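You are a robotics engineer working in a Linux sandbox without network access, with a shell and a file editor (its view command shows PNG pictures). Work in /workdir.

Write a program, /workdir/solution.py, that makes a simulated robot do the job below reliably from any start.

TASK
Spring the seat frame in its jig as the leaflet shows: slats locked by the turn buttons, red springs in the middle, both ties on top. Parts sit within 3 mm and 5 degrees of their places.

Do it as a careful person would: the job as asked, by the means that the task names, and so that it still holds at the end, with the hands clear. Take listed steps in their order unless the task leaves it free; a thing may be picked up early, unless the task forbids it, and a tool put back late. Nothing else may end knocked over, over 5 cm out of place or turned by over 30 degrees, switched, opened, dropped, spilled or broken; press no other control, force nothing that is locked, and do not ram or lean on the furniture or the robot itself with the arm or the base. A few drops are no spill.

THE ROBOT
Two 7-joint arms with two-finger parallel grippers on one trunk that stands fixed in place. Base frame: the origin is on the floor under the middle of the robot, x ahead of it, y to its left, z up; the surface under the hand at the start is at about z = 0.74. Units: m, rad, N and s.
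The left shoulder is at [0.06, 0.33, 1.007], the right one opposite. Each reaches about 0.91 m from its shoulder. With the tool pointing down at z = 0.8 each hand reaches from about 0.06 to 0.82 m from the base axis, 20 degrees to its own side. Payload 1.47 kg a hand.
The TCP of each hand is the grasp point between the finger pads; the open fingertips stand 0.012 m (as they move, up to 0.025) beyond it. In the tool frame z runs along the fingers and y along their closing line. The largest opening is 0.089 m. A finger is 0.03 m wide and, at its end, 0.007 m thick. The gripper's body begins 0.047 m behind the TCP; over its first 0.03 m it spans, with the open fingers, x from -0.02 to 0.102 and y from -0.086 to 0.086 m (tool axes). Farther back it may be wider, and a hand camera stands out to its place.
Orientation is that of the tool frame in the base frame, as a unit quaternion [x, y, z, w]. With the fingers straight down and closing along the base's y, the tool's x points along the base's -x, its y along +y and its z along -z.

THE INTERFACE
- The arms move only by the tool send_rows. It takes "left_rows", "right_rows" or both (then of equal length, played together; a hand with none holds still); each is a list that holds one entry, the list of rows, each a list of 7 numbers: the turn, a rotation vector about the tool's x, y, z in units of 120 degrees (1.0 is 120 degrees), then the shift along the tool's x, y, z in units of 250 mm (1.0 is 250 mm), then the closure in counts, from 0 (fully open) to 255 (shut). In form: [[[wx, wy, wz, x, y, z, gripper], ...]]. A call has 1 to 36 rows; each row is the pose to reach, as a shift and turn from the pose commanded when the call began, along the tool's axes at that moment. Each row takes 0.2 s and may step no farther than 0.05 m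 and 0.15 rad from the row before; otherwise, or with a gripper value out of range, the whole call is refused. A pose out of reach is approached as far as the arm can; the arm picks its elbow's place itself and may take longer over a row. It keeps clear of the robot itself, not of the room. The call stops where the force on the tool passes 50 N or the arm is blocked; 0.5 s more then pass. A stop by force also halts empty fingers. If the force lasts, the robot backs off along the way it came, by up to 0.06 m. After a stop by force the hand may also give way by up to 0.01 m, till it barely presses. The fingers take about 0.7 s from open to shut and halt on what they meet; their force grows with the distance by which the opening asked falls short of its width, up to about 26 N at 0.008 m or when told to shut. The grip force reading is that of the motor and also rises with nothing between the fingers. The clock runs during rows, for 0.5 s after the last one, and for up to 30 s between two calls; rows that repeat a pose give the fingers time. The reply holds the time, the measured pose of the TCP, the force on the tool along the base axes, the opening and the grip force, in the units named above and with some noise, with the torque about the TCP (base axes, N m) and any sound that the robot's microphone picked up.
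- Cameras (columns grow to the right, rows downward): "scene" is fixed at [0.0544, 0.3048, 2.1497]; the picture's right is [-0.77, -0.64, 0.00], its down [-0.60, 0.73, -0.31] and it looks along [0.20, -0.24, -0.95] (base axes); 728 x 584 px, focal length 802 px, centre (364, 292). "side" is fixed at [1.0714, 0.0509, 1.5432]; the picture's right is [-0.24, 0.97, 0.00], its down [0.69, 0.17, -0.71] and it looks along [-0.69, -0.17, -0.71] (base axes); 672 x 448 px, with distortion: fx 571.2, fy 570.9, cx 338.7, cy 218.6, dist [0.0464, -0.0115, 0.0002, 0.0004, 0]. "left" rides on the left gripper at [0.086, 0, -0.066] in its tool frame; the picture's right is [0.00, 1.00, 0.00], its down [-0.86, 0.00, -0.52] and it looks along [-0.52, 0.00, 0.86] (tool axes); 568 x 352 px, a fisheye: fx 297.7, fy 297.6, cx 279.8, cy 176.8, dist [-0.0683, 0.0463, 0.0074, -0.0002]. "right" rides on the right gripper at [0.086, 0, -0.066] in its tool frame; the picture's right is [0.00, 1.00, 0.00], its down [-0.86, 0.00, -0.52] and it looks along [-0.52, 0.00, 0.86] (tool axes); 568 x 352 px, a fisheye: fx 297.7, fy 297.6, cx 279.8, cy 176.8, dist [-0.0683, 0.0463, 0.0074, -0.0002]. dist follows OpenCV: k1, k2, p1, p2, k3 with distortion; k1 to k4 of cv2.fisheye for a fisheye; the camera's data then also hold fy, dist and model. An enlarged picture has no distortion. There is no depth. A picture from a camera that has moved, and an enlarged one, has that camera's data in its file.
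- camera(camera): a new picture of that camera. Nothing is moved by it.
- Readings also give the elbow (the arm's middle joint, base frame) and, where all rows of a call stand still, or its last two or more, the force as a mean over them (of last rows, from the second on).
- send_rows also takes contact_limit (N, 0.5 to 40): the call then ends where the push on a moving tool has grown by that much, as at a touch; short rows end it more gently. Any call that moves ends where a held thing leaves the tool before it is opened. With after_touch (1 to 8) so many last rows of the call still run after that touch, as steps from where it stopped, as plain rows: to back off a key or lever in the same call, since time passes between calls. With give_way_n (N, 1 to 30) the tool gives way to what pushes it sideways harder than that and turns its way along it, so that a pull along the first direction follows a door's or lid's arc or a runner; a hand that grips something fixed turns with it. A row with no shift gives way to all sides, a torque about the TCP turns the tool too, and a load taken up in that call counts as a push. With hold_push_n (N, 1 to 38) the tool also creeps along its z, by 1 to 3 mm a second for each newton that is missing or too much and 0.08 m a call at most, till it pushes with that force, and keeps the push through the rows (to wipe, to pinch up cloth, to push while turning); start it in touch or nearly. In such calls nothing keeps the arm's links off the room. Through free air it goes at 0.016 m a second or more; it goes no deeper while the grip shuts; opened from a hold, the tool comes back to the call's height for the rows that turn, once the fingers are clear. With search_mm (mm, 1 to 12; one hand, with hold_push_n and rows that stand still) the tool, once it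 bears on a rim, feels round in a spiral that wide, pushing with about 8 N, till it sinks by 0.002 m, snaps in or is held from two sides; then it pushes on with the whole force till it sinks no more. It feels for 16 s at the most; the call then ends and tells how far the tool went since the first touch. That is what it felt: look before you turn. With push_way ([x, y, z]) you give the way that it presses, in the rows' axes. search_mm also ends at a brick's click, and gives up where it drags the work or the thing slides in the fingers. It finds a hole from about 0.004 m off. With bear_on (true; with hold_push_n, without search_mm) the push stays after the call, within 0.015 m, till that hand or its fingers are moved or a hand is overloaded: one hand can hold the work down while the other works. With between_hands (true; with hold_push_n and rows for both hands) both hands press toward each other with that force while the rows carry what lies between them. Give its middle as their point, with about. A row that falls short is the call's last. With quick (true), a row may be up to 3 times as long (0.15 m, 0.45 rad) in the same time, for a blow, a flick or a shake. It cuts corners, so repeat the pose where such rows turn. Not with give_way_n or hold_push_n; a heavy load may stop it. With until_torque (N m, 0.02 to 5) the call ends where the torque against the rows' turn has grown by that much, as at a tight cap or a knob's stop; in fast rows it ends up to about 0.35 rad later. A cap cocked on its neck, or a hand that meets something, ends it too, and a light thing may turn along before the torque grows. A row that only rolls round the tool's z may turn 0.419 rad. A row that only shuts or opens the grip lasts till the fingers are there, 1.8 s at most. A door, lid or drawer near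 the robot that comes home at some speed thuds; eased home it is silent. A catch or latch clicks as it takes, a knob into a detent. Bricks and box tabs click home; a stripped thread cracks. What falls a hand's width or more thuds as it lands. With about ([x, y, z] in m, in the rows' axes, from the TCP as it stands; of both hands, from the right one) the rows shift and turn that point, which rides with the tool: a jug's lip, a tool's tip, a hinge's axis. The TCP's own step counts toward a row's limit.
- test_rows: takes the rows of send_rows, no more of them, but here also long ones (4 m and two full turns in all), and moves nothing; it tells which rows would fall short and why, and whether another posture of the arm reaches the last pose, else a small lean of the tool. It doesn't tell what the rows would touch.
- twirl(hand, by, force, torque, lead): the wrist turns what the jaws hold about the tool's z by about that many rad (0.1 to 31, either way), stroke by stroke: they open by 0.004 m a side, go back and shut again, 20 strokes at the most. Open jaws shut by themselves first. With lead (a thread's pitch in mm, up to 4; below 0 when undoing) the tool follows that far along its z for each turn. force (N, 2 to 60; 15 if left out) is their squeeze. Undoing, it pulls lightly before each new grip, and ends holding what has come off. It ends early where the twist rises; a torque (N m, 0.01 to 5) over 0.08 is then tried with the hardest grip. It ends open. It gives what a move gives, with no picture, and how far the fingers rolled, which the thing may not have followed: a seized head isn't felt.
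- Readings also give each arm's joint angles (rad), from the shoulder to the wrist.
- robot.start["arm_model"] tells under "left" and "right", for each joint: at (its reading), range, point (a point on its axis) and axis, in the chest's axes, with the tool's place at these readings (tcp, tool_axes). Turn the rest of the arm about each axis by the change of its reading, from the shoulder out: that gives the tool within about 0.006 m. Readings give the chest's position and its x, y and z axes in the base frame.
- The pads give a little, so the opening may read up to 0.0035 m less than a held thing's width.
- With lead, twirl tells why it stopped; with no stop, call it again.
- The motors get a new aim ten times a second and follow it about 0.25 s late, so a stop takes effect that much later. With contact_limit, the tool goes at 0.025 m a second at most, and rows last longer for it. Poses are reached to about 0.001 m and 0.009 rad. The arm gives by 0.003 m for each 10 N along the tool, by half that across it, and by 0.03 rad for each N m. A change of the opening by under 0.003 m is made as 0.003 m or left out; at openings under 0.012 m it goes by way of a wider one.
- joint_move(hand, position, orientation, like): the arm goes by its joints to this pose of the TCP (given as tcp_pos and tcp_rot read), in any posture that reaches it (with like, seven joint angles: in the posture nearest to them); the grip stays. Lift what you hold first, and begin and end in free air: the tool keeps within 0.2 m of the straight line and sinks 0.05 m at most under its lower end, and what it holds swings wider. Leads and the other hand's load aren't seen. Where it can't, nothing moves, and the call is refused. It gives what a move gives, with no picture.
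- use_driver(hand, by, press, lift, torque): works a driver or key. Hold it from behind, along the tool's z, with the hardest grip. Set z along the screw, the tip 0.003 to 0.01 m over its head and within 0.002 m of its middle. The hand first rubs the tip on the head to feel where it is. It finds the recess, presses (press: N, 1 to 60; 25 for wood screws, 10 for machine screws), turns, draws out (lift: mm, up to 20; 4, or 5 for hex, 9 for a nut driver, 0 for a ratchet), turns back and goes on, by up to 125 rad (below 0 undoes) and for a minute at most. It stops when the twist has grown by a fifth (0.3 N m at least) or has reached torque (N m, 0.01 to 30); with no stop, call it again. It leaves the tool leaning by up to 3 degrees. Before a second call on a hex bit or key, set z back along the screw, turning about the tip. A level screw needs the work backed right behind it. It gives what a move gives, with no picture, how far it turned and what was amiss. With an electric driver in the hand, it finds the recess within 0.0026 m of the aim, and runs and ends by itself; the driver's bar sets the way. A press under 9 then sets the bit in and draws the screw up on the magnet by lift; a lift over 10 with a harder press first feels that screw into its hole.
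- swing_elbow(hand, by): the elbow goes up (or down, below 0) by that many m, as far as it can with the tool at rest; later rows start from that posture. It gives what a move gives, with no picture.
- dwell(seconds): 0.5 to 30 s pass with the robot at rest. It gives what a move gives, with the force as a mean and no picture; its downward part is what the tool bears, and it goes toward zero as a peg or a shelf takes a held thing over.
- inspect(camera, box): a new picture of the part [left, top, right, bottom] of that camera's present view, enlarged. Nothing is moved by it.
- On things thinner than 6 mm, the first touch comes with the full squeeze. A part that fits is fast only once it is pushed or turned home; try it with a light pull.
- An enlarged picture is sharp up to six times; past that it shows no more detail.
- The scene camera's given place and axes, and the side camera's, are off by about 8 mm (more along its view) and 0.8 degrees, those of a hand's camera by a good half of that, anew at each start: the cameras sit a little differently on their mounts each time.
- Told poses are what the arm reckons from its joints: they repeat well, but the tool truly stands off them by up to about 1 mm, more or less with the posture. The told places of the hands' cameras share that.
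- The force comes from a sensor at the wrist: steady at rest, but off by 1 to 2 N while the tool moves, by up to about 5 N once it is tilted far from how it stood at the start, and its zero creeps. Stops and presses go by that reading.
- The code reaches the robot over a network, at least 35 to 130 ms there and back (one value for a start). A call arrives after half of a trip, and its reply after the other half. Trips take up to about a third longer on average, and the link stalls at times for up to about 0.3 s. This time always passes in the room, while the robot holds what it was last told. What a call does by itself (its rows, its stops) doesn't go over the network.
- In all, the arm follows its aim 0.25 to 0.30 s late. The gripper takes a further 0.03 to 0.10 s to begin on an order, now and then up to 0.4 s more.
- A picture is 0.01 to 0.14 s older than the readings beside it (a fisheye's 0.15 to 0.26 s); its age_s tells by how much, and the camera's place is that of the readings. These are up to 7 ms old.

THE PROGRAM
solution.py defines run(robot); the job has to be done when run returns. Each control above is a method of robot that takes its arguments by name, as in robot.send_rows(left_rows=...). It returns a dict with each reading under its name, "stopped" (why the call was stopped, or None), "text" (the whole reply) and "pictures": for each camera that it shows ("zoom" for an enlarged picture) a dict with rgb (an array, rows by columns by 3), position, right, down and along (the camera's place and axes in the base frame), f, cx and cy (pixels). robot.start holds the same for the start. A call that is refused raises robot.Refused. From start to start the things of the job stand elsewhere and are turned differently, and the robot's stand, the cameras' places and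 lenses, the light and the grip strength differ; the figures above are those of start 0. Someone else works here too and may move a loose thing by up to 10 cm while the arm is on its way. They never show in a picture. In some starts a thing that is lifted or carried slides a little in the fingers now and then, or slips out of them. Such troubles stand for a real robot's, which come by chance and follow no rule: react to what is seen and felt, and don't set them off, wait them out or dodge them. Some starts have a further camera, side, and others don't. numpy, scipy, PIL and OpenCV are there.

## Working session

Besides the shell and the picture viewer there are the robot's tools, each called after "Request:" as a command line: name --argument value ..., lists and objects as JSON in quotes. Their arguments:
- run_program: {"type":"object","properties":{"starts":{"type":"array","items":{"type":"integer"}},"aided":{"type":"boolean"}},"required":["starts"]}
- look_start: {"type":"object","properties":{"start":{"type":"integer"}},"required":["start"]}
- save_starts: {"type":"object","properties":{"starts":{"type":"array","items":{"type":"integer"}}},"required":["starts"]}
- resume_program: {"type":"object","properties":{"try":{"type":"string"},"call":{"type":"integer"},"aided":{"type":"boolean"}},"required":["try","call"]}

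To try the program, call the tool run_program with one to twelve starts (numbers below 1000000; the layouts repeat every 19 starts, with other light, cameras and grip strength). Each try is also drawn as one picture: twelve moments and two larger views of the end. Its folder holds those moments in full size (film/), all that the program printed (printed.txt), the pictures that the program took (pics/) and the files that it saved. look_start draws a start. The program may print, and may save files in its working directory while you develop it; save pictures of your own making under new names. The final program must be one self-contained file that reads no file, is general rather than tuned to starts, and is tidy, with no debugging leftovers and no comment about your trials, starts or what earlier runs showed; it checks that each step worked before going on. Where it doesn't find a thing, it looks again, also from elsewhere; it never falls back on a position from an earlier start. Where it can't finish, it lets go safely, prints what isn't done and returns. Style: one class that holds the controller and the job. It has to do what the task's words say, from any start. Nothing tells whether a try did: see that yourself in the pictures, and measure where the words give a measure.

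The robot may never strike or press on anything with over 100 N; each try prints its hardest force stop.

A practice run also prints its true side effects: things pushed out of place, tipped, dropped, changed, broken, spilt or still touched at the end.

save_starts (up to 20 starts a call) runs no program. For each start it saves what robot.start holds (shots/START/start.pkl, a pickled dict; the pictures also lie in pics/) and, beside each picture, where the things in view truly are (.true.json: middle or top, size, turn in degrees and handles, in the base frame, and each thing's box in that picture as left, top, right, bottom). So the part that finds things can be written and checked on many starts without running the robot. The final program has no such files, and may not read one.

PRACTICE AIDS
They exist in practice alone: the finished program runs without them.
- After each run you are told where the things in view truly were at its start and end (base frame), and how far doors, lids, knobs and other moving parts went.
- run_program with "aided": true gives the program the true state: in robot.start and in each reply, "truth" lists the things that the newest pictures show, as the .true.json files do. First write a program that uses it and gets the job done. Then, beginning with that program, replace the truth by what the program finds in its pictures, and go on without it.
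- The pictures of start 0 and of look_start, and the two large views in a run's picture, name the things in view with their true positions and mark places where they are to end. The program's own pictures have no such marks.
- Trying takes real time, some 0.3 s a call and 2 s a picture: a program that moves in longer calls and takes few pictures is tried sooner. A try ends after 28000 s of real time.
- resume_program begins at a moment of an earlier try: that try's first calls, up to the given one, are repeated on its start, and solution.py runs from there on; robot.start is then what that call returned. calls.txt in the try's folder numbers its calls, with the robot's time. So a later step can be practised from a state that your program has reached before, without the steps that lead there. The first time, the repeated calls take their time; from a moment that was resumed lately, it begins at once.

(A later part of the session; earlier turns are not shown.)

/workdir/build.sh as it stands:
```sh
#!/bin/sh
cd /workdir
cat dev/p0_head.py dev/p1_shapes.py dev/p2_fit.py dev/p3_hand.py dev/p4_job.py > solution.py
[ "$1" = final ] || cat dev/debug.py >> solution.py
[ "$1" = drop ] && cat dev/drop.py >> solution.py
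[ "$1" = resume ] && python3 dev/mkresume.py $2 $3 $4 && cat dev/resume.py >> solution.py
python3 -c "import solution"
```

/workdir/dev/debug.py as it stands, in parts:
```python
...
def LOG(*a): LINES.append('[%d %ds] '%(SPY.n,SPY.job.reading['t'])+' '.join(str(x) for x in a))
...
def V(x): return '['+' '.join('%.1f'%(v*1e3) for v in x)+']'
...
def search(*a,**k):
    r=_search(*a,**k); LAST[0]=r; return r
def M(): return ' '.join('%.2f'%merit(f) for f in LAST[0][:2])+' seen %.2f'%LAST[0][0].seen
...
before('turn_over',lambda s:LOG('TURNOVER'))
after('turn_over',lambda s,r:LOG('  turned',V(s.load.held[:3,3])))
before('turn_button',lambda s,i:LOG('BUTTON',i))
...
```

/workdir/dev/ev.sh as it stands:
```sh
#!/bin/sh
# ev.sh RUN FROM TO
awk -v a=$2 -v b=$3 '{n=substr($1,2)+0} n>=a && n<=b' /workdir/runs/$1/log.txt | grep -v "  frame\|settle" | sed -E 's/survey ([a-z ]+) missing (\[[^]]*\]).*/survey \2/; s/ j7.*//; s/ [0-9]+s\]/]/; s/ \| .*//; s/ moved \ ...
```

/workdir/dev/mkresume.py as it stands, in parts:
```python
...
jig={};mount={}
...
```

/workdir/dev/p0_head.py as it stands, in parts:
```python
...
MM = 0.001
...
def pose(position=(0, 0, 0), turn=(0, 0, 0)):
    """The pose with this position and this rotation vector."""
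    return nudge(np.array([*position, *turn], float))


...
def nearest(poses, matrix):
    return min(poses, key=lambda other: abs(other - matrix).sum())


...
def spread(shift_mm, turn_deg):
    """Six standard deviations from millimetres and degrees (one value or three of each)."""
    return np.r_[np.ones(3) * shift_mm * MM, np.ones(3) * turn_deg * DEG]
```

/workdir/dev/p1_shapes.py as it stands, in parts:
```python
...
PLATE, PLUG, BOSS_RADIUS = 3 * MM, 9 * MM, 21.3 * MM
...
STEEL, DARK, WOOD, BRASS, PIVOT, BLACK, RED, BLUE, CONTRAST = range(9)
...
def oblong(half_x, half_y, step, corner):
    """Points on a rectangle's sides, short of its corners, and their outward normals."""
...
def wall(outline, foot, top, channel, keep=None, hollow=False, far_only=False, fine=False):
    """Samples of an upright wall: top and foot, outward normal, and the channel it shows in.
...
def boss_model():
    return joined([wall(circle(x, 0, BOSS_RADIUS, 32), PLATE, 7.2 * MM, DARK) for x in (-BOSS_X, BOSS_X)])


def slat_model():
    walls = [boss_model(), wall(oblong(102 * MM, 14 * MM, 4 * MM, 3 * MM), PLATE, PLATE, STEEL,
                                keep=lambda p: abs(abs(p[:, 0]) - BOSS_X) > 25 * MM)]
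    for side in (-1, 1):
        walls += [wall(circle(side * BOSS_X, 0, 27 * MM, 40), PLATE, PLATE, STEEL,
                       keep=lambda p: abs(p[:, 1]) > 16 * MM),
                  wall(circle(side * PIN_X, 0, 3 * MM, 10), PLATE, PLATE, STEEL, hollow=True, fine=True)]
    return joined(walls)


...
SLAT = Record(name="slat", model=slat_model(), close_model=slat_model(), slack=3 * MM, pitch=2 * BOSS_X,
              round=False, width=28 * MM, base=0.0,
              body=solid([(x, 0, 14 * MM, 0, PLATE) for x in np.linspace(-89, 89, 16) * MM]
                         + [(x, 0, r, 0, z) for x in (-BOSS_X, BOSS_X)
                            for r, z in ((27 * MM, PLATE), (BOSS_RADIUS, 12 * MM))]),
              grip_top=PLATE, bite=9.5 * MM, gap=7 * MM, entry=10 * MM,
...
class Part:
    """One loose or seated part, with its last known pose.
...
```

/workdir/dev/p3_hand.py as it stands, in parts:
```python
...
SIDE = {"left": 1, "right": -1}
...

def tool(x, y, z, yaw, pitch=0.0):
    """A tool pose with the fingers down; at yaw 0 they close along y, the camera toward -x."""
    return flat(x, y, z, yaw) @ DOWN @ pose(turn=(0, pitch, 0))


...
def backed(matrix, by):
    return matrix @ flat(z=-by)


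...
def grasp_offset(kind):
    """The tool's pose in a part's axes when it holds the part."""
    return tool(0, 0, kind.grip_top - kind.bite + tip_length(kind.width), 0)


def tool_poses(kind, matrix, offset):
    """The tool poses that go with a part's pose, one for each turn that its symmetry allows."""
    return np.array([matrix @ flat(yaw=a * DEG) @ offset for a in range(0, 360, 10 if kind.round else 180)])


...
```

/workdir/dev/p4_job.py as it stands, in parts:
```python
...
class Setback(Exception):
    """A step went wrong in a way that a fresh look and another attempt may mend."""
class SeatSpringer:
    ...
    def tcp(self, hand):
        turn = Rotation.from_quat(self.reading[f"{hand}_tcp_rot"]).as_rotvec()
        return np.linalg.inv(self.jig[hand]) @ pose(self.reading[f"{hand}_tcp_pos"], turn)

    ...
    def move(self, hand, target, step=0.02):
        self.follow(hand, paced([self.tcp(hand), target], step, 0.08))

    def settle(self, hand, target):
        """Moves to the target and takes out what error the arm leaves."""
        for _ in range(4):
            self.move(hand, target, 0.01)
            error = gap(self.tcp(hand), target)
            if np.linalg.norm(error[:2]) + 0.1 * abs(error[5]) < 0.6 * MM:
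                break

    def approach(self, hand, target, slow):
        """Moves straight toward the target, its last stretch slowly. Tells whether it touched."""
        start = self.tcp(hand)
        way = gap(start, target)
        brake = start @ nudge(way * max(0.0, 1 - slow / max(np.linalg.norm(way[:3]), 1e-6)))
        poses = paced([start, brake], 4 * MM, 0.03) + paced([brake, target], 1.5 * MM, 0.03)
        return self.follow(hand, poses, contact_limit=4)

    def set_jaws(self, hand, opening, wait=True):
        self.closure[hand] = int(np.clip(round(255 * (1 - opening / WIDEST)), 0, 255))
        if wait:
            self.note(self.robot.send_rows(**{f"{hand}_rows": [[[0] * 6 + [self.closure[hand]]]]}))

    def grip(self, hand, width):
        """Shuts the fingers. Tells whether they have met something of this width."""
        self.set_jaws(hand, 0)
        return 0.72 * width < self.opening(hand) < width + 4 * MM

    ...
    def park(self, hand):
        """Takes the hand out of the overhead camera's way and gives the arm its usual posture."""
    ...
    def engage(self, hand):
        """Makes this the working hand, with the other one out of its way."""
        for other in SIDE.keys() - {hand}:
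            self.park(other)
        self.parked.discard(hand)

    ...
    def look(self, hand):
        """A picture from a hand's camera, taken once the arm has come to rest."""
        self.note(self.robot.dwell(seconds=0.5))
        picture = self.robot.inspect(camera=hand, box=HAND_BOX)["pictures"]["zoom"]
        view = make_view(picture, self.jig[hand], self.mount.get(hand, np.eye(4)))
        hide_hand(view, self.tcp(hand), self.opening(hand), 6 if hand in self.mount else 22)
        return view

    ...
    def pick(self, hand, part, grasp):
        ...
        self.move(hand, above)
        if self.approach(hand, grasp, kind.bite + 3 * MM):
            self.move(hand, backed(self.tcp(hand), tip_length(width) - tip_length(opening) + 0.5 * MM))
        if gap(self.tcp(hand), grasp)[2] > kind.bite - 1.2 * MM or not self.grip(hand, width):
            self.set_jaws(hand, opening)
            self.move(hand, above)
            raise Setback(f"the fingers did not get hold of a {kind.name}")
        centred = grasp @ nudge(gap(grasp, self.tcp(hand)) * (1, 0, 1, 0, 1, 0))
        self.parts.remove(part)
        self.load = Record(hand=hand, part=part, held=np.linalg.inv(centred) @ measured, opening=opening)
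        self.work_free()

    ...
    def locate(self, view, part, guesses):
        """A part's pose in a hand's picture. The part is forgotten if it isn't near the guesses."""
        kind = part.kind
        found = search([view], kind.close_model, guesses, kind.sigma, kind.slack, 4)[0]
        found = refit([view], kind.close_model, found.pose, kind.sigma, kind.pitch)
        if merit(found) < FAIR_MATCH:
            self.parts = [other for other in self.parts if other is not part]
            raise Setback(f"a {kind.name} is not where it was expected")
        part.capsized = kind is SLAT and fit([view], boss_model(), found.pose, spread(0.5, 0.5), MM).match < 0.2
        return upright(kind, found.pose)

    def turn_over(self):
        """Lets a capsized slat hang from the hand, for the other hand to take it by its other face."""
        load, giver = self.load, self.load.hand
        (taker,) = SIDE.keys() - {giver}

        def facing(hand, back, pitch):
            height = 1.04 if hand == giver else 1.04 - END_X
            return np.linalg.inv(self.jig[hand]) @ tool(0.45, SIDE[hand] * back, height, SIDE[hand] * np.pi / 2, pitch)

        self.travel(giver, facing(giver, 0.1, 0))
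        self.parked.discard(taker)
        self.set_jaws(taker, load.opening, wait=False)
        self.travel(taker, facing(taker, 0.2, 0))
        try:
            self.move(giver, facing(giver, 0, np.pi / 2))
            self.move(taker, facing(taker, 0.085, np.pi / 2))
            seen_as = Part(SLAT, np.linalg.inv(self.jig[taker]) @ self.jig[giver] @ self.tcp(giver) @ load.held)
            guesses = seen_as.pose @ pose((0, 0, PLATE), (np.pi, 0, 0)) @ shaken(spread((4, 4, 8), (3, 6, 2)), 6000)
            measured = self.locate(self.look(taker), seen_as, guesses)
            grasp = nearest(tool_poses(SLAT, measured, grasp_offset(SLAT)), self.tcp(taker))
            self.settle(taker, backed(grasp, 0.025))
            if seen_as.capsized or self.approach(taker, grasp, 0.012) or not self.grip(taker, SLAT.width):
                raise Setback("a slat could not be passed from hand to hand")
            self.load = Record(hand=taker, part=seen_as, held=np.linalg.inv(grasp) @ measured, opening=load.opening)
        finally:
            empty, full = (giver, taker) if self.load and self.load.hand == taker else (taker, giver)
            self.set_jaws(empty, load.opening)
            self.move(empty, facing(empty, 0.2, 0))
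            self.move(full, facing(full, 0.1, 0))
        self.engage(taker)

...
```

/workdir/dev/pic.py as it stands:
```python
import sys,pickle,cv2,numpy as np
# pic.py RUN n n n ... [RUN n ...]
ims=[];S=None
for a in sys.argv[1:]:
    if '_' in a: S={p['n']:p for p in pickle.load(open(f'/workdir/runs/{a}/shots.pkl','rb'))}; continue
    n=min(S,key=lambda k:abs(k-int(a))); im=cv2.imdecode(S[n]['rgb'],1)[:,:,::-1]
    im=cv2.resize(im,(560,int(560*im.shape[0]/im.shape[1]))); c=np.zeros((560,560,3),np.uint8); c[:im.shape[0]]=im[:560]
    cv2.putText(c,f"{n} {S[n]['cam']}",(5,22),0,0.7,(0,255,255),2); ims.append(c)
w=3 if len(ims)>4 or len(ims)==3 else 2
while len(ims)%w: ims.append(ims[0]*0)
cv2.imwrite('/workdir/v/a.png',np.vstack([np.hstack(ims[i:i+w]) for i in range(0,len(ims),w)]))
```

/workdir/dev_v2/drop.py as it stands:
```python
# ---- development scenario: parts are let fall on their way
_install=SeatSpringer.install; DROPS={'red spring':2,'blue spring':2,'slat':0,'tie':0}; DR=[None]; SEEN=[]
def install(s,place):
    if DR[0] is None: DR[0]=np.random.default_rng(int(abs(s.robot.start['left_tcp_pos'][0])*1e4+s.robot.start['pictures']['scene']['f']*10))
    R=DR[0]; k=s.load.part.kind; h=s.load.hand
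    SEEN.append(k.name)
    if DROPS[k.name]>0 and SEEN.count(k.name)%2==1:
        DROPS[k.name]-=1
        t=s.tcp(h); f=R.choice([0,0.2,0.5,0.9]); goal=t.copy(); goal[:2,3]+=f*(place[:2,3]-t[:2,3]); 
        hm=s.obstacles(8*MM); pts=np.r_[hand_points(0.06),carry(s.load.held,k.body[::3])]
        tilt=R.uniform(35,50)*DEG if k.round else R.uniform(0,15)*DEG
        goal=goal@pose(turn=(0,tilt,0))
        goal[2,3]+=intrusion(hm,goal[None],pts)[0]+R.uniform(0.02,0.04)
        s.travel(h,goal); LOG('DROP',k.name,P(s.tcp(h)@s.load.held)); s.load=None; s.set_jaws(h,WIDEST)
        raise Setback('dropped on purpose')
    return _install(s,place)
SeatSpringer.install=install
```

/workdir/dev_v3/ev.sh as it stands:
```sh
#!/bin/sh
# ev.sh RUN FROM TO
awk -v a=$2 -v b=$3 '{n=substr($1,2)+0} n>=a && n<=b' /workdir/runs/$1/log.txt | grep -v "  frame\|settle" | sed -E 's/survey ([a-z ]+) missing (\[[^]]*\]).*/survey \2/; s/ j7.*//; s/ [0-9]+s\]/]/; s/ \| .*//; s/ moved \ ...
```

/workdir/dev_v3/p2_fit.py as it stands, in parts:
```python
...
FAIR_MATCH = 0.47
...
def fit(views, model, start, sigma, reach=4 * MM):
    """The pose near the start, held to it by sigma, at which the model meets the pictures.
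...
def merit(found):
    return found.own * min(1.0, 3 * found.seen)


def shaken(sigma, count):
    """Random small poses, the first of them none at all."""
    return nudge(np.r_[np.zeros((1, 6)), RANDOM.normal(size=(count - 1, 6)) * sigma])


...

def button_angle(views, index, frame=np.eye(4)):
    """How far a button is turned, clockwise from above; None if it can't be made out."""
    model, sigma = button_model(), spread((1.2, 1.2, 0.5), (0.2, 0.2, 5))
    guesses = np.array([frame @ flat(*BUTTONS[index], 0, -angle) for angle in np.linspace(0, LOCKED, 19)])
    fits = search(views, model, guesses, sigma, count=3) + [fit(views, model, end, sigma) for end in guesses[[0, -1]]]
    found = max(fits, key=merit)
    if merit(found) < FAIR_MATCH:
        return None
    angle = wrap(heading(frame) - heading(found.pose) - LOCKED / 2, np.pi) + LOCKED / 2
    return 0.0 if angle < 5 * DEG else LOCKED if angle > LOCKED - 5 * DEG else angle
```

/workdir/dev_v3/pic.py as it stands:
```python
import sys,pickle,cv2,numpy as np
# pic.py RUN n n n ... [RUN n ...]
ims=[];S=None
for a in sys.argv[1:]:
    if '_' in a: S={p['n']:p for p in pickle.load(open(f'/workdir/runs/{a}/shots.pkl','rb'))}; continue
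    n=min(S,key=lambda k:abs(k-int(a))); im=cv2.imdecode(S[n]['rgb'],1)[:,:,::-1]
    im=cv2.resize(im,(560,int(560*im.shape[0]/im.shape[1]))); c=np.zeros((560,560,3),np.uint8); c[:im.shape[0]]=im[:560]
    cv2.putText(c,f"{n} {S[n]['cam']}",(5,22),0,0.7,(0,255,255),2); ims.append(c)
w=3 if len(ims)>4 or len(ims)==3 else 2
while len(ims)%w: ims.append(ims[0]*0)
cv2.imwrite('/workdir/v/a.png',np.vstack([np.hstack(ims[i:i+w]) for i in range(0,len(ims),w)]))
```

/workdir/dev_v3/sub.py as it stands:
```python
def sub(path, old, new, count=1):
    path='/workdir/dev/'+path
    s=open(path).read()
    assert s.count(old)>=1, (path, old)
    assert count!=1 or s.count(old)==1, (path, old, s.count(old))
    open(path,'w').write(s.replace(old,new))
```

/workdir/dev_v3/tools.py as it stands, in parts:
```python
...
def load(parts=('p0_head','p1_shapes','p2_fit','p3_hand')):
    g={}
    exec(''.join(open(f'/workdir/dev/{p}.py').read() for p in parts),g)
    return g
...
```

Request:
resume_program --try "runs/026_start16" --call 86

```text
start 16: the program ran to its end; ended at 239 s after 12 calls; force stops 0; side effects: none; picture: runs/030_start16/film.png
truly, at the start (base frame, m): steel spring slat middle [0.445, 0.035, 0.766], turned 0.0 degrees; steel spring slat middle [0.445, -0.195, 0.766], turned 0.0 degrees; steel spring slat middle [0.61, -0.305, 0.766], turned -90.0 degrees; steel spring slat middle [0.61, -0.385, 0.766], turned -90.0 degrees; blue coil spring middle [0.505, 0.145, 0.789], turned -90.0 degrees; blue coil spring middle [0.547, 0.23, 0.789], turned -50.0 degrees; red coil spring middle [0.465, 0.23, 0.789], turned -10.0 degrees; red coil spring middle [0.578, 0.145, 0.789], turned 30.0 degrees; red coil spring middle [0.651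, 0.145, 0.789], turned 70.0 degrees; red coil spring middle [0.711, 0.23, 0.789], turned 110.0 degrees; blue coil spring middle [0.629, 0.23, 0.789], turned 150.0 degrees; blue coil spring middle [0.724, 0.145, 0.789], turned -170.0 degrees; spring tie middle [0.6, 0.316, 0.763], turned 0.0 degrees; spring tie middle [0.6, -0.47, 0.763], turned 0.0 degrees; front right turn button middle [0.524, -0.142, 0.791], turned to -0.0 degrees (shut 0.0, open 90.0); front left turn button middle [0.524, -0.018, 0.791], turned to -0.0 degrees (shut 0.0, open 90.0)
truly, at the end (base frame, m): steel spring slat middle [0.615, 0.013, 0.788], turned -90.0 degrees; steel spring slat middle [0.446, -0.152, 0.763], turned 163.0 degrees; steel spring slat middle [0.61, -0.305, 0.766], turned -90.0 degrees; steel spring slat middle [0.61, -0.385, 0.766], turned -90.0 degrees; blue coil spring middle [0.505, 0.145, 0.789], turned -90.0 degrees; blue coil spring middle [0.547, 0.23, 0.789], turned -50.0 degrees; red coil spring middle [0.465, 0.23, 0.789], turned -10.0 degrees; red coil spring middle [0.578, 0.145, 0.789], turned 30.0 degrees; red coil spring middle [0.651, 0.145, 0.789], turned 70.0 degrees; red coil spring middle [0.711, 0.23, 0.789], turned 110.0 degrees; blue coil spring middle [0.629, 0.23, 0.789], turned 150.0 degrees; blue coil spring middle [0.724, 0.145, 0.789], turned -170.0 degrees; spring tie middle [0.6, 0.316, 0.763], turned 0.0 degrees; spring tie middle [0.6, -0.47, 0.763], turned 0.0 degrees; front right turn button middle [0.524, -0.142, 0.791], turned to 0.1 degrees (shut 0.0, open 90.0); front left turn button middle [0.524, -0.018, 0.791], turned to 0.0 degrees (shut 0.0, open 90.0)
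truly, parts that move: front right turn button turns from 0 (shut) to 90 (open) degrees: -0 at the start, -0 to 0.1 on the way, 0.1 at the end; front left turn button turns from 0 (shut) to 90 (open) degrees: -0 at the start, -0 to -0 on the way, 0 at the end
ution.py", line 1578, in g
    fn(s,*a,**k); return f(s,*a,**k)
                         ~^^^^^^^^^^
  File "solution.py", line 1211, in pick
    measured = self.locate(view, part, guesses)
  File "solution.py", line 1573, in g
    r=f(s,*a,**k); fn(s,r,*a,**k); return r
                   ~~^^^^^^^^^^^^
  File "solution.py", line 1589, in <lambda>
    after('locate',lambda s,r,v,p,g:LOG('  locate'+' CAPSIZED'*p.capsized,P(r),'moved',V(gap(g[0],r)),M()))
                                                   ~~~~~~~~~~~^~~~~~~~~~~
TypeError: can't multiply sequence by non-int of type 'numpy.bool'
```

```bash
cd /workdir && sed -i "s/' CAPSIZED'\*p.capsized/' CAPSIZED'*bool(p.capsized)/" dev/debug.py && ./build.sh resume 026_start16 86 5
```

```text
(no output)
```

Request:
resume_program --try "runs/026_start16" --call 86

```text
start 16: the program ran to its end; ended at 399 s after 85 calls; force stops 0; side effects: none; picture: runs/031_start16/film.png
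truly, at the start (base frame, m): steel spring slat middle [0.445, 0.035, 0.766], turned 0.0 degrees; steel spring slat middle [0.445, -0.195, 0.766], turned 0.0 degrees; steel spring slat middle [0.61, -0.305, 0.766], turned -90.0 degrees; steel spring slat middle [0.61, -0.385, 0.766], turned -90.0 degrees; blue coil spring middle [0.505, 0.145, 0.789], turned -90.0 degrees; blue coil spring middle [0.547, 0.23, 0.789], turned -50.0 degrees; red coil spring middle [0.465, 0.23, 0.789], turned -10.0 degrees; red coil spring middle [0.578, 0.145, 0.789], turned 30.0 degrees; red coil spring middle [0.651, 0.145, 0.789], turned 70.0 degrees; red coil spring middle [0.711, 0.23, 0.789], turned 110.0 degrees; blue coil spring middle [0.629, 0.23, 0.789], turned 150.0 degrees; blue coil spring middle [0.724, 0.145, 0.789], turned -170.0 degrees; spring tie middle [0.6, 0.316, 0.763], turned 0.0 degrees; spring tie middle [0.6, -0.47, 0.763], turned 0.0 degrees; front right turn button middle [0.524, -0.142, 0.791], turned to -0.0 degrees (shut 0.0, open 90.0); front left turn button middle [0.524, -0.018, 0.791], turned to -0.0 degrees (shut 0.0, open 90.0)
truly, at the end (base frame, m): steel spring slat middle [0.615, 0.013, 0.788], turned -90.0 degrees; steel spring slat middle [0.615, -0.049, 0.788], turned 90.0 degrees; steel spring slat middle [0.615, -0.111, 0.788], turned -90.0 degrees; steel spring slat middle [0.615, -0.173, 0.788], turned -90.0 degrees; blue coil spring middle [0.505, 0.145, 0.789], turned -90.0 degrees; blue coil spring middle [0.547, 0.23, 0.789], turned -50.0 degrees; red coil spring middle [0.465, 0.23, 0.789], turned -10.0 degrees; red coil spring middle [0.578, 0.145, 0.789], turned 30.0 degrees; red coil spring middle [0.651, 0.145,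 0.789], turned 70.0 degrees; red coil spring middle [0.711, 0.23, 0.789], turned 110.0 degrees; blue coil spring middle [0.629, 0.23, 0.789], turned 150.0 degrees; blue coil spring middle [0.724, 0.145, 0.789], turned -170.0 degrees; spring tie middle [0.6, 0.316, 0.763], turned 0.0 degrees; spring tie middle [0.6, -0.47, 0.763], turned 0.0 degrees; yellow air stapler hose coupler middle [0.356, 0.882, 0.762], turned -82.0 degrees
truly, parts that move: front right turn button turns from 0 (shut) to 90 (open) degrees: -0 at the start, -0 to 0.1 on the way, 0.1 at the end; front left turn button turns from 0 (shut) to 90 (open) degrees: -0 at the start, -0 to -0 on the way, 0 at the end; back right turn button turns from 0 (shut) to 90 (open) degrees: 0 at the start, 0 to 0 on the way, 0 at the end
[84] Not done: 4 x turn button, 4 x red spring, 4 x blue spring, 2 x tie
```

```bash
cd /workdir && cut -c1-220 runs/031_start16/log.txt | grep -v "  frame"
```

```text
[8 216s] survey slat missing [0, 0, 0, 0] buttons [0, 0, 0, 0] tie(-14.6 -390.5 -32.3 y0.1 t1.0); tie(-15.3 395.4 -29.5 y-179.9 t1.0); blu(-109.5 226.1 4.4 y-86.0 t0.2); blu(-67.4 311.3 4.5 y-45.6 t0.2); blu(15.2 312.0 3
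[8 216s] PICK right slat (-169.1 -72.3 -14.3 y72.8 t7.0)  pitch 7 span 28
[11 241s]   locate CAPSIZED (-169.3 -72.8 -17.1 y72.7 t5.4) moved [-0.9 0.1 -2.7 51.7 29.5 -1.1] 0.66 0.66 seen 0.98
[11 241s]   gripped w 0.042 held None
[11 241s] PICK right slat (-169.3 -72.8 -17.1 y72.7 t5.4)  pitch 5 span 28
[15 251s]   locate CAPSIZED (-168.6 -72.8 -16.3 y72.6 t5.4) moved [0.3 -0.7 0.8 4.5 0.3 -1.2] 0.67 0.67 seen 1.00
[17 257s]   approach True [-0.3 0.6 1.9 2.2 -4.8 -0.3] F [-0.8, 0.3, 1.4] j7 1.449 str 0.371
[19 259s]   gripped w 0.0279 held [-84.5 0.0 21.1]
[19 259s] TURNOVER
[27 287s]   locate (-165.2 96.4 172.7 y-127.2 t90.1) moved [0.2 -0.6 -0.7 -8.5 -4.6 -3.0] 0.61 0.61 seen 0.98
[31 292s]   settle [-0.9 0.2 -0.6 1.5 6.4 -0.1]
[32 296s]   approach False [0.6 -0.5 1.0 -7.5 -2.6 -1.0] F [4.5, -1.5, 1.3] j7 -2.644 str 0.391
[38 313s]   turned [0.0 0.0 18.1]
[38 313s]  install (0.0 31.0 0.0 y0.0 t0.0)
[41 319s]   load True moved [-0.9 0.0 -1.0 0.8 -0.6 1.9] 0.89 0.89 seen 0.64
[42 321s]   settle [-0.0 -0.4 0.1 -3.2 -1.6 -1.6]
[43 325s]   approach True [0.7 -0.0 1.3 0.8 -5.6 -3.6] F [0.4, 0.3, -0.7] j7 0.754 str 0.673
[47 329s]   locate (-0.6 31.0 -1.0 y179.8 t0.2) moved [-0.2 -0.1 -0.2 -4.5 -5.3 1.1] 0.97 0.97 seen 0.96
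[47 329s]   released (-0.3 31.2 -0.8 y179.9 t0.2)
[47 329s] PICK right slat (-6.0 -224.8 -18.5 y-0.0 t0.6)  pitch 0 span 28
[52 342s]   locate (-4.7 -225.1 -23.4 y0.0 t0.1) moved [1.4 -0.2 -4.9 2.1 -12.5 0.5] 0.98 0.98 seen 1.00
[54 348s]   approach False [-0.3 -0.6 -0.2 0.1 0.1 3.2] F [-0.3, 0.6, 0.3] j7 0.403 str 0.551
[55 350s]   gripped w 0.0276 held [-0.3 0.0 18.0]
[55 350s]  install (0.0 -31.0 0.0 y0.0 t0.0)
[58 354s]   load True moved [-0.0 -0.5 -0.6 -0.2 1.1 -4.2] 0.91 0.86 seen 0.50
[62 360s]   settle [0.3 0.1 -0.0 -0.1 -6.1 7.4]
[63 363s]   approach True [-0.3 0.1 0.8 1.9 1.9 -2.6] F [-0.4, 0.7, -1.7] j7 0.709 str 0.599
[67 367s]   locate (-0.2 -30.7 -1.9 y-0.1 t0.1) moved [0.3 -0.1 -0.0 2.6 -1.8 1.1] 0.96 0.96 seen 0.97
[67 367s]   released (0.3 -30.9 -1.0 y-0.1 t0.1)
[67 367s] PICK right slat (-5.9 -304.6 -18.8 y-0.1 t1.0)  pitch 0 span 28
[70 372s]   locate (-4.3 -305.4 -23.9 y0.0 t0.1) moved [1.7 -0.6 -5.0 13.5 -12.5 1.0] 0.98 0.98 seen 1.00
[72 378s]   approach False [-0.5 0.3 0.5 0.1 -1.9 -0.8] F [-0.4, 0.6, 0.3] j7 0.222 str 0.553
[73 379s]   gripped w 0.0279 held [-0.4 0.0 18.5]
[73 379s]  install (0.0 -93.0 0.0 y0.0 t0.0)
[76 384s]   load True moved [-0.2 -0.7 0.2 -0.2 -0.4 -3.0] 0.90 0.82 seen 0.50
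[77 385s]   settle [-0.2 -0.2 -0.1 3.8 -2.4 -3.0]
[78 389s]   approach True [0.0 0.0 1.7 -2.2 -0.4 5.0] F [-0.5, 0.6, -1.5] j7 0.59 str 0.579
[82 392s]   locate (-0.5 -92.8 -1.9 y0.2 t0.0) moved [0.0 0.1 -0.4 -2.1 -0.1 -0.7] 0.96 0.96 seen 0.97
[82 392s]   released (0.0 -92.8 -0.6 y0.2 t0.0)
[84 399s] ## Not done: 4 x turn button, 4 x red spring, 4 x blue spring, 2 x tie | 0.96 0.96 seen 0.97
[84 399s] cpu 25
```

```bash
cd /workdir && python3 dev/pic.py 031_start16 15 27 && ls runs/031_start16/film
```

```text
00_210s.png
01_210s.png
02_241s.png
03_257s.png
04_272s.png
05_286s.png
06_320s.png
07_337s.png
08_355s.png
09_374s.png
10_398s.png
11_399s.png
```

View /workdir/v/a.png

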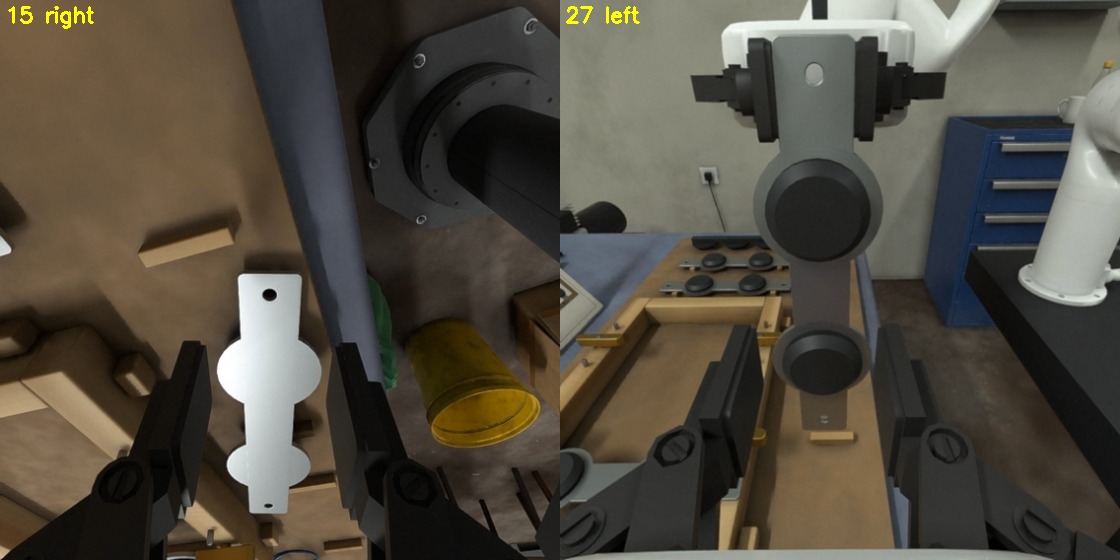

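```bash
cd /workdir && python3 - <<'E'
import sys; sys.path.insert(0,'/workdir/dev')
from sub import sub
sub('p1_shapes.py','''def slat_model():
    walls = [boss_model(), wall(oblong(102 * MM, 14 * MM, 4 * MM, 3 * MM), PLATE, PLATE, STEEL,
''','''def slat_model(channel=STEEL):
    walls = [boss_model(), wall(oblong(102 * MM, 14 * MM, 4 * MM, 3 * MM), PLATE, PLATE, channel,
''')
sub('p1_shapes.py','''27 * MM, 40), PLATE, PLATE, STEEL,''','''27 * MM, 40), PLATE, PLATE, channel,''')
sub('p1_shapes.py','''3 * MM, 10), PLATE, PLATE, STEEL, hollow''','''3 * MM, 10), PLATE, PLATE, channel, hollow''')
sub('p2_fit.py','''def button_angle(''','''def shows_bosses(view, matrix):
    return fit([view], boss_model(), matrix, spread(0.5, 0.5), MM).match > 0.2


def button_angle(''')
sub('p4_job.py','''kind is SLAT and fit([view], boss_model(), found.pose, spread(0.5, 0.5), MM).match < 0.2''','''kind is SLAT and not shows_bosses(view, found.pose)''')
sub('p4_job.py','''            self.parts = [other for other in self.parts if other is not part]
''','''            self.parts.remove(part)
''')
sub('p4_job.py','''            seen_as = Part(SLAT, np.linalg.inv(self.jig[taker]) @ self.jig[giver] @ self.tcp(giver) @ load.held)
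            guesses = seen_as.pose @ pose((0, 0, PLATE), (np.pi, 0, 0)) @ shaken(spread((4, 4, 8), (3, 6, 2)), 6000)
            measured = self.locate(self.look(taker), seen_as, guesses)
            grasp = nearest(tool_poses(SLAT, measured, grasp_offset(SLAT)), self.tcp(taker))
            self.settle(taker, backed(grasp, 0.025))
            if seen_as.capsized or self.approach(taker, grasp, 0.012) or not self.grip(taker, SLAT.width):
                raise Setback("a slat could not be passed from hand to hand")
            self.load = Record(hand=taker, part=seen_as, held=np.linalg.inv(grasp) @ measured, opening=load.opening)
''','''            view = self.look(taker)
            hanging = np.linalg.inv(self.jig[taker]) @ self.jig[giver] @ self.tcp(giver) @ load.held
            guesses = hanging @ pose((0, 0, PLATE), (np.pi, 0, 0)) @ shaken(spread((4, 3, 8), (3, 6, 2)), 6000)
            found = search([view], slat_model(CONTRAST), guesses, SLAT.sigma, 2 * MM)[0]
            if merit(found) < FAIR_MATCH or not shows_bosses(view, found.pose):
                raise Setback("the other face of a slat can't be made out")
            grasp = nearest(tool_poses(SLAT, found.pose, grasp_offset(SLAT)), self.tcp(taker))
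            self.settle(taker, backed(grasp, 0.025))
            if self.approach(taker, grasp, 0.012) or not self.grip(taker, SLAT.width):
                raise Setback("a slat could not be passed from hand to hand")
            load.hand, load.held, load.part.capsized = taker, np.linalg.inv(grasp) @ found.pose, False
''')
sub('p4_job.py','''            empty, full = (giver, taker) if self.load and self.load.hand == taker else (taker, giver)
            self.set_jaws(empty, load.opening)
            self.move(empty, facing(empty, 0.2, 0))
            self.move(full, facing(full, 0.1, 0))
''','''            empty = other_hand(load.hand)
            self.set_jaws(empty, load.opening)
            self.move(empty, facing(empty, 0.2, 0))
            self.move(load.hand, facing(load.hand, 0.1, 0))
''')
sub('p4_job.py','''        load, giver = self.load, self.load.hand
        (taker,) = SIDE.keys() - {giver}
''','''        load, giver, taker = self.load, self.load.hand, other_hand(self.load.hand)
''')
sub('p4_job.py','''        for other in SIDE.keys() - {hand}:
            self.park(other)
''','''        self.park(other_hand(hand))
''')
sub('p3_hand.py','''def tool(x, y''','''def other_hand(hand):
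    return "left" if hand == "right" else "right"


def tool(x, y''')
sub('debug.py',"LOG('  turned',V(s.load.held[:3,3]))","LOG('  turned',V(s.load.held[:3,3]),M())")
E
./build.sh resume 026_start10 51 5; dev/ev.sh 026_start3 60 125 | head -40;  dev/ev.sh 026_start18 100 135 | head -30
```

```text
[62]   load True 0.87 0.85 seen 0.62
[67]   approach False [0.5 -0.1 1.5 1.8 2.0 -3.5]
[72]   locate (1.0 93.4 -0.5 y0.1 t0.4) 0.95 0.95 seen 0.95
[72]   released (0.5 93.5 -0.7 y0.1 t0.4)
[72] PICK right slat (-5.2 -224.5 -21.4 y-0.2 t0.2)  pitch 0 span 28
[78]   locate (-5.1 -225.4 -22.8 y-0.0 t0.3) 0.97 0.97 seen 0.97
[80]   approach False [-0.2 -0.1 -0.5 4.1 0.1 0.5]
[81]   gripped w 0.0276 held [-0.2 0.0 17.9]
[81]  install (0.0 -31.0 0.0 y0.0 t0.0)
[81] DROP slat row 12 (0.0 -31.0 34.4 y0.0 t0.0)
[82] ## Setback: let fall
[88] survey [0, 0, 0, 0]
[88] PICK right slat (-4.7 -305.7 -23.2 y180.0 t0.1)  pitch 0 span 28
[91]   locate (-5.5 -305.4 -22.8 y180.0 t0.2) 0.97 0.96 seen 0.99
[93]   approach False [0.3 -0.2 0.5 0.1 0.1 0.3]
[94]   gripped w 0.0276 held [0.4 0.0 18.7]
[94]  install (0.0 -93.0 0.0 y0.0 t0.0)
[97]   load True 0.88 0.84 seen 0.63
[102]   approach True [0.3 -1.4 11.1 -2.1 2.4 10.2]
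[104]   load True 0.88 0.77 seen 0.53
[108]   approach True [-1.2 -0.7 11.9 1.0 -0.2 -3.0]
[110]   load True 1.00 0.94 seen 0.48
[116]   approach True [-3.4 -1.1 13.1 9.7 0.3 -2.6]
[118]   load True 1.00 1.00 seen 0.49
[122]   approach True [-3.7 -1.3 13.0 -3.6 -0.1 3.2]
[124]   load True 0.99 0.99 seen 0.49
[124] ## Setback: a slat won't go into its place
[124] ## Setback: there is no room to put a slat down
[124] ## Setback: there is no room to put a slat down
[124] ## Setback: there is no room to put a slat down
[124] ## Setback: there is no room to put a slat down
[124] ## Setback: there is no room to put a slat down
[124] ## Setback: there is no room to put a slat down
[124] ## Setback: there is no room to put a slat down
[124] ## Setback: there is no room to put a slat down
[124] ## Setback: there is no room to put a slat down
[124] ## Setback: there is no room to put a slat down
[125]   approach True [-43.3 -8.9 139.6 2.0 -2.3 0.3]
[102]   locate (0.1 92.4 -0.6 y-0.1 t0.2) 0.95 0.95 seen 0.87
[102]   released (0.3 92.6 -0.7 y-0.2 t0.2)
[102] PICK right slat (-5.2 -225.4 -22.8 y-0.1 t1.5)  pitch 0 span 28
[107]   locate (-5.0 -224.8 -22.2 y-0.0 t1.5) 0.90 0.89 seen 0.98
[109]   approach False [0.5 -0.2 -0.3 2.1 -2.0 3.1]
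[110]   gripped w 0.028 held [0.5 0.0 17.8]
[110]  install (0.0 -31.0 0.0 y0.0 t0.0)
[110] DROP slat row 10 (-0.5 -51.8 31.4 y0.0 t0.1)
[111] ## Setback: let fall
[117] survey [0, 0, 0, 0]
[117] PICK right slat (-5.2 -305.3 -22.3 y179.8 t1.1)  pitch 0 span 28
[120]   locate (-4.9 -305.0 -22.4 y-179.9 t0.9) 0.96 0.95 seen 0.97
[122]   approach False [0.5 -0.1 0.2 0.1 -4.0 -0.7]
[123]   gripped w 0.0276 held [0.5 -0.0 18.3]
[123]  install (0.0 -93.0 0.0 y0.0 t0.0)
[126]   load True 0.77 0.77 seen 0.57
[131]   approach True [-0.5 1.0 15.4 -12.6 -6.9 1.1]
[133]   load True 0.67 0.61 seen 0.51
```

Request:
resume_program --try "runs/026_start10" --call 51

```text
start 10: the program ran to its end; ended at 333 s after 89 calls; force stops 0; side effects: none; picture: runs/032_start10/film.png
truly, at the start (base frame, m): steel spring slat middle [0.395, 0.185, 0.766], turned 0.0 degrees; steel spring slat middle [0.395, -0.045, 0.766], turned 0.0 degrees; steel spring slat middle [0.56, -0.155, 0.766], turned -90.0 degrees; steel spring slat middle [0.56, -0.235, 0.766], turned -90.0 degrees; blue coil spring middle [0.455, 0.295, 0.789], turned -90.0 degrees; blue coil spring middle [0.497, 0.38, 0.789], turned -50.0 degrees; red coil spring middle [0.415, 0.38, 0.789], turned -10.0 degrees; red coil spring middle [0.528, 0.295, 0.789], turned 30.0 degrees; red coil spring middle [0.601, 0.295, 0.789], turned 70.0 degrees; red coil spring middle [0.661, 0.38, 0.789], turned 110.0 degrees; blue coil spring middle [0.579, 0.38, 0.789], turned 150.0 degrees; blue coil spring middle [0.674, 0.295, 0.789], turned -170.0 degrees; spring tie middle [0.55, 0.466, 0.763], turned 0.0 degrees; spring tie middle [0.55, -0.32, 0.763], turned 0.0 degrees; front right turn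 button middle [0.474, 0.008, 0.791], turned to -0.0 degrees (shut 0.0, open 90.0); front left turn button middle [0.474, 0.132, 0.791], turned to -0.0 degrees (shut 0.0, open 90.0)
truly, at the end (base frame, m): steel spring slat middle [0.566, 0.163, 0.788], turned 90.0 degrees; steel spring slat middle [0.566, 0.101, 0.788], turned 90.0 degrees; steel spring slat middle [0.566, 0.039, 0.788], turned -90.0 degrees; steel spring slat middle [0.56, -0.235, 0.766], turned -90.0 degrees; blue coil spring middle [0.455, 0.295, 0.789], turned -90.0 degrees; blue coil spring middle [0.497, 0.38, 0.789], turned -50.0 degrees; red coil spring middle [0.415, 0.38, 0.789], turned -10.0 degrees; red coil spring middle [0.528, 0.295, 0.789], turned 30.0 degrees; red coil spring middle [0.601, 0.295, 0.789], turned 70.0 degrees; red coil spring middle [0.661, 0.38, 0.789], turned 110.0 degrees; blue coil spring middle [0.579, 0.38, 0.789], turned 150.0 degrees; blue coil spring middle [0.674, 0.295, 0.789], turned -170.0 degrees; spring tie middle [0.55, 0.466, 0.763], turned 0.0 degrees; spring tie middle [0.55, -0.32, 0.763], turned 0.0 degrees
truly, parts that move: front right turn button turns from 0 (shut) to 90 (open) degrees: -0 at the start, -0 to 0.2 on the way, 0.2 at the end; front left turn button turns from 0 (shut) to 90 (open) degrees: -0 at the start, -0 to -0 on the way, 0 at the end; back left turn button turns from 0 (shut) to 90 (open) degrees: -0 at the start, -0 to -0 on the way, 0 at the end; back right turn button turns from 0 (shut) to 90 (open) degrees: 0 at the start, 0 to 0 on the way, 0 at the end
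[88] Not done: 1 x slat, 4 x turn button, 4 x red spring, 4 x blue spring, 2 x tie
```

```bash
cd /workdir && dev/ev.sh 032_start10 0 999
```

```text
[8] survey [0, 0, 0, 0]
[8] PICK left slat (-156.9 -75.3 -29.1 y64.1 t2.7)  pitch 3 span 43
[11]   locate CAPSIZED (-159.0 -71.5 -16.3 y64.5 t6.2) 0.57 0.57 seen 0.76
[11]   gripped w 0.0568 held None
[11] PICK left slat (-159.0 -71.5 -16.3 y64.5 t6.2)  pitch 6 span 28
[14]   locate CAPSIZED (-158.8 -71.7 -16.4 y64.8 t5.9) 0.66 0.66 seen 0.99
[16]   approach False [-0.4 0.7 1.7 -4.4 -2.5 -4.7]
[18]   approach False [-0.4 -1.2 -2.9 5.3 -1.1 -5.8]
[18]   gripped w 0.028 held [-84.3 -0.0 20.3]
[18] TURNOVER
[27]   approach False [-0.3 0.0 -0.7 -5.4 2.8 -0.3]
[33]   turned [0.0 0.0 18.1] 0.94 0.94 seen 0.99
[33]  install (0.0 31.0 0.0 y0.0 t0.0)
[37]   load True 0.89 0.88 seen 0.59
[42]   approach False [-0.3 0.2 1.2 3.6 -1.9 7.2]
[47]   locate (0.6 30.7 -1.0 y-179.6 t0.1) 0.96 0.96 seen 0.95
[47]   released (-0.1 31.0 -0.8 y-179.6 t0.1)
[47] PICK left slat (-170.0 115.1 -22.3 y90.0 t0.7)  pitch 0 span 28
[52]   locate (-169.8 115.0 -22.5 y90.0 t0.2) 0.99 0.98 seen 0.94
[54]   approach False [-0.7 0.2 -0.0 -4.2 -1.5 -5.2]
[55]   gripped w 0.0276 held [-0.6 0.0 17.9]
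[55]  install (0.0 93.0 0.0 y0.0 t0.0)
[58]   load True 0.87 0.86 seen 0.49
[63]   approach True [0.0 0.1 1.8 4.0 -1.9 3.8]
[67]   locate (0.6 93.7 -0.6 y-179.6 t0.2) 0.95 0.94 seen 0.92
[67]   released (0.2 92.9 -0.6 y-179.7 t0.2)
[67] PICK right slat (-5.6 -224.1 -20.4 y-0.2 t0.5)  pitch 0 span 28
[72]   locate (-5.8 -225.1 -22.8 y-0.0 t0.1) 0.98 0.98 seen 0.98
[74]   approach False [-0.1 0.4 0.5 0.1 2.0 -2.9]
[75]   gripped w 0.0276 held [-0.1 -0.0 18.8]
[75]  install (0.0 -31.0 0.0 y0.0 t0.0)
[78]   load True 0.90 0.90 seen 0.61
[81]   approach False [-0.3 -0.4 1.1 -0.5 -0.4 1.8]
[86]   locate (0.7 -31.2 -0.8 y0.0 t0.1) 0.96 0.96 seen 0.96
[86]   released (0.2 -31.2 -0.7 y0.1 t0.1)
[88] ## Not done: 1 x slat, 4 x turn button, 4 x red, 4 x blue spring, 2 x tie
[88] cpu 23
```

```bash
cd /workdir && ./build.sh drop
```

```text
(no output)
```

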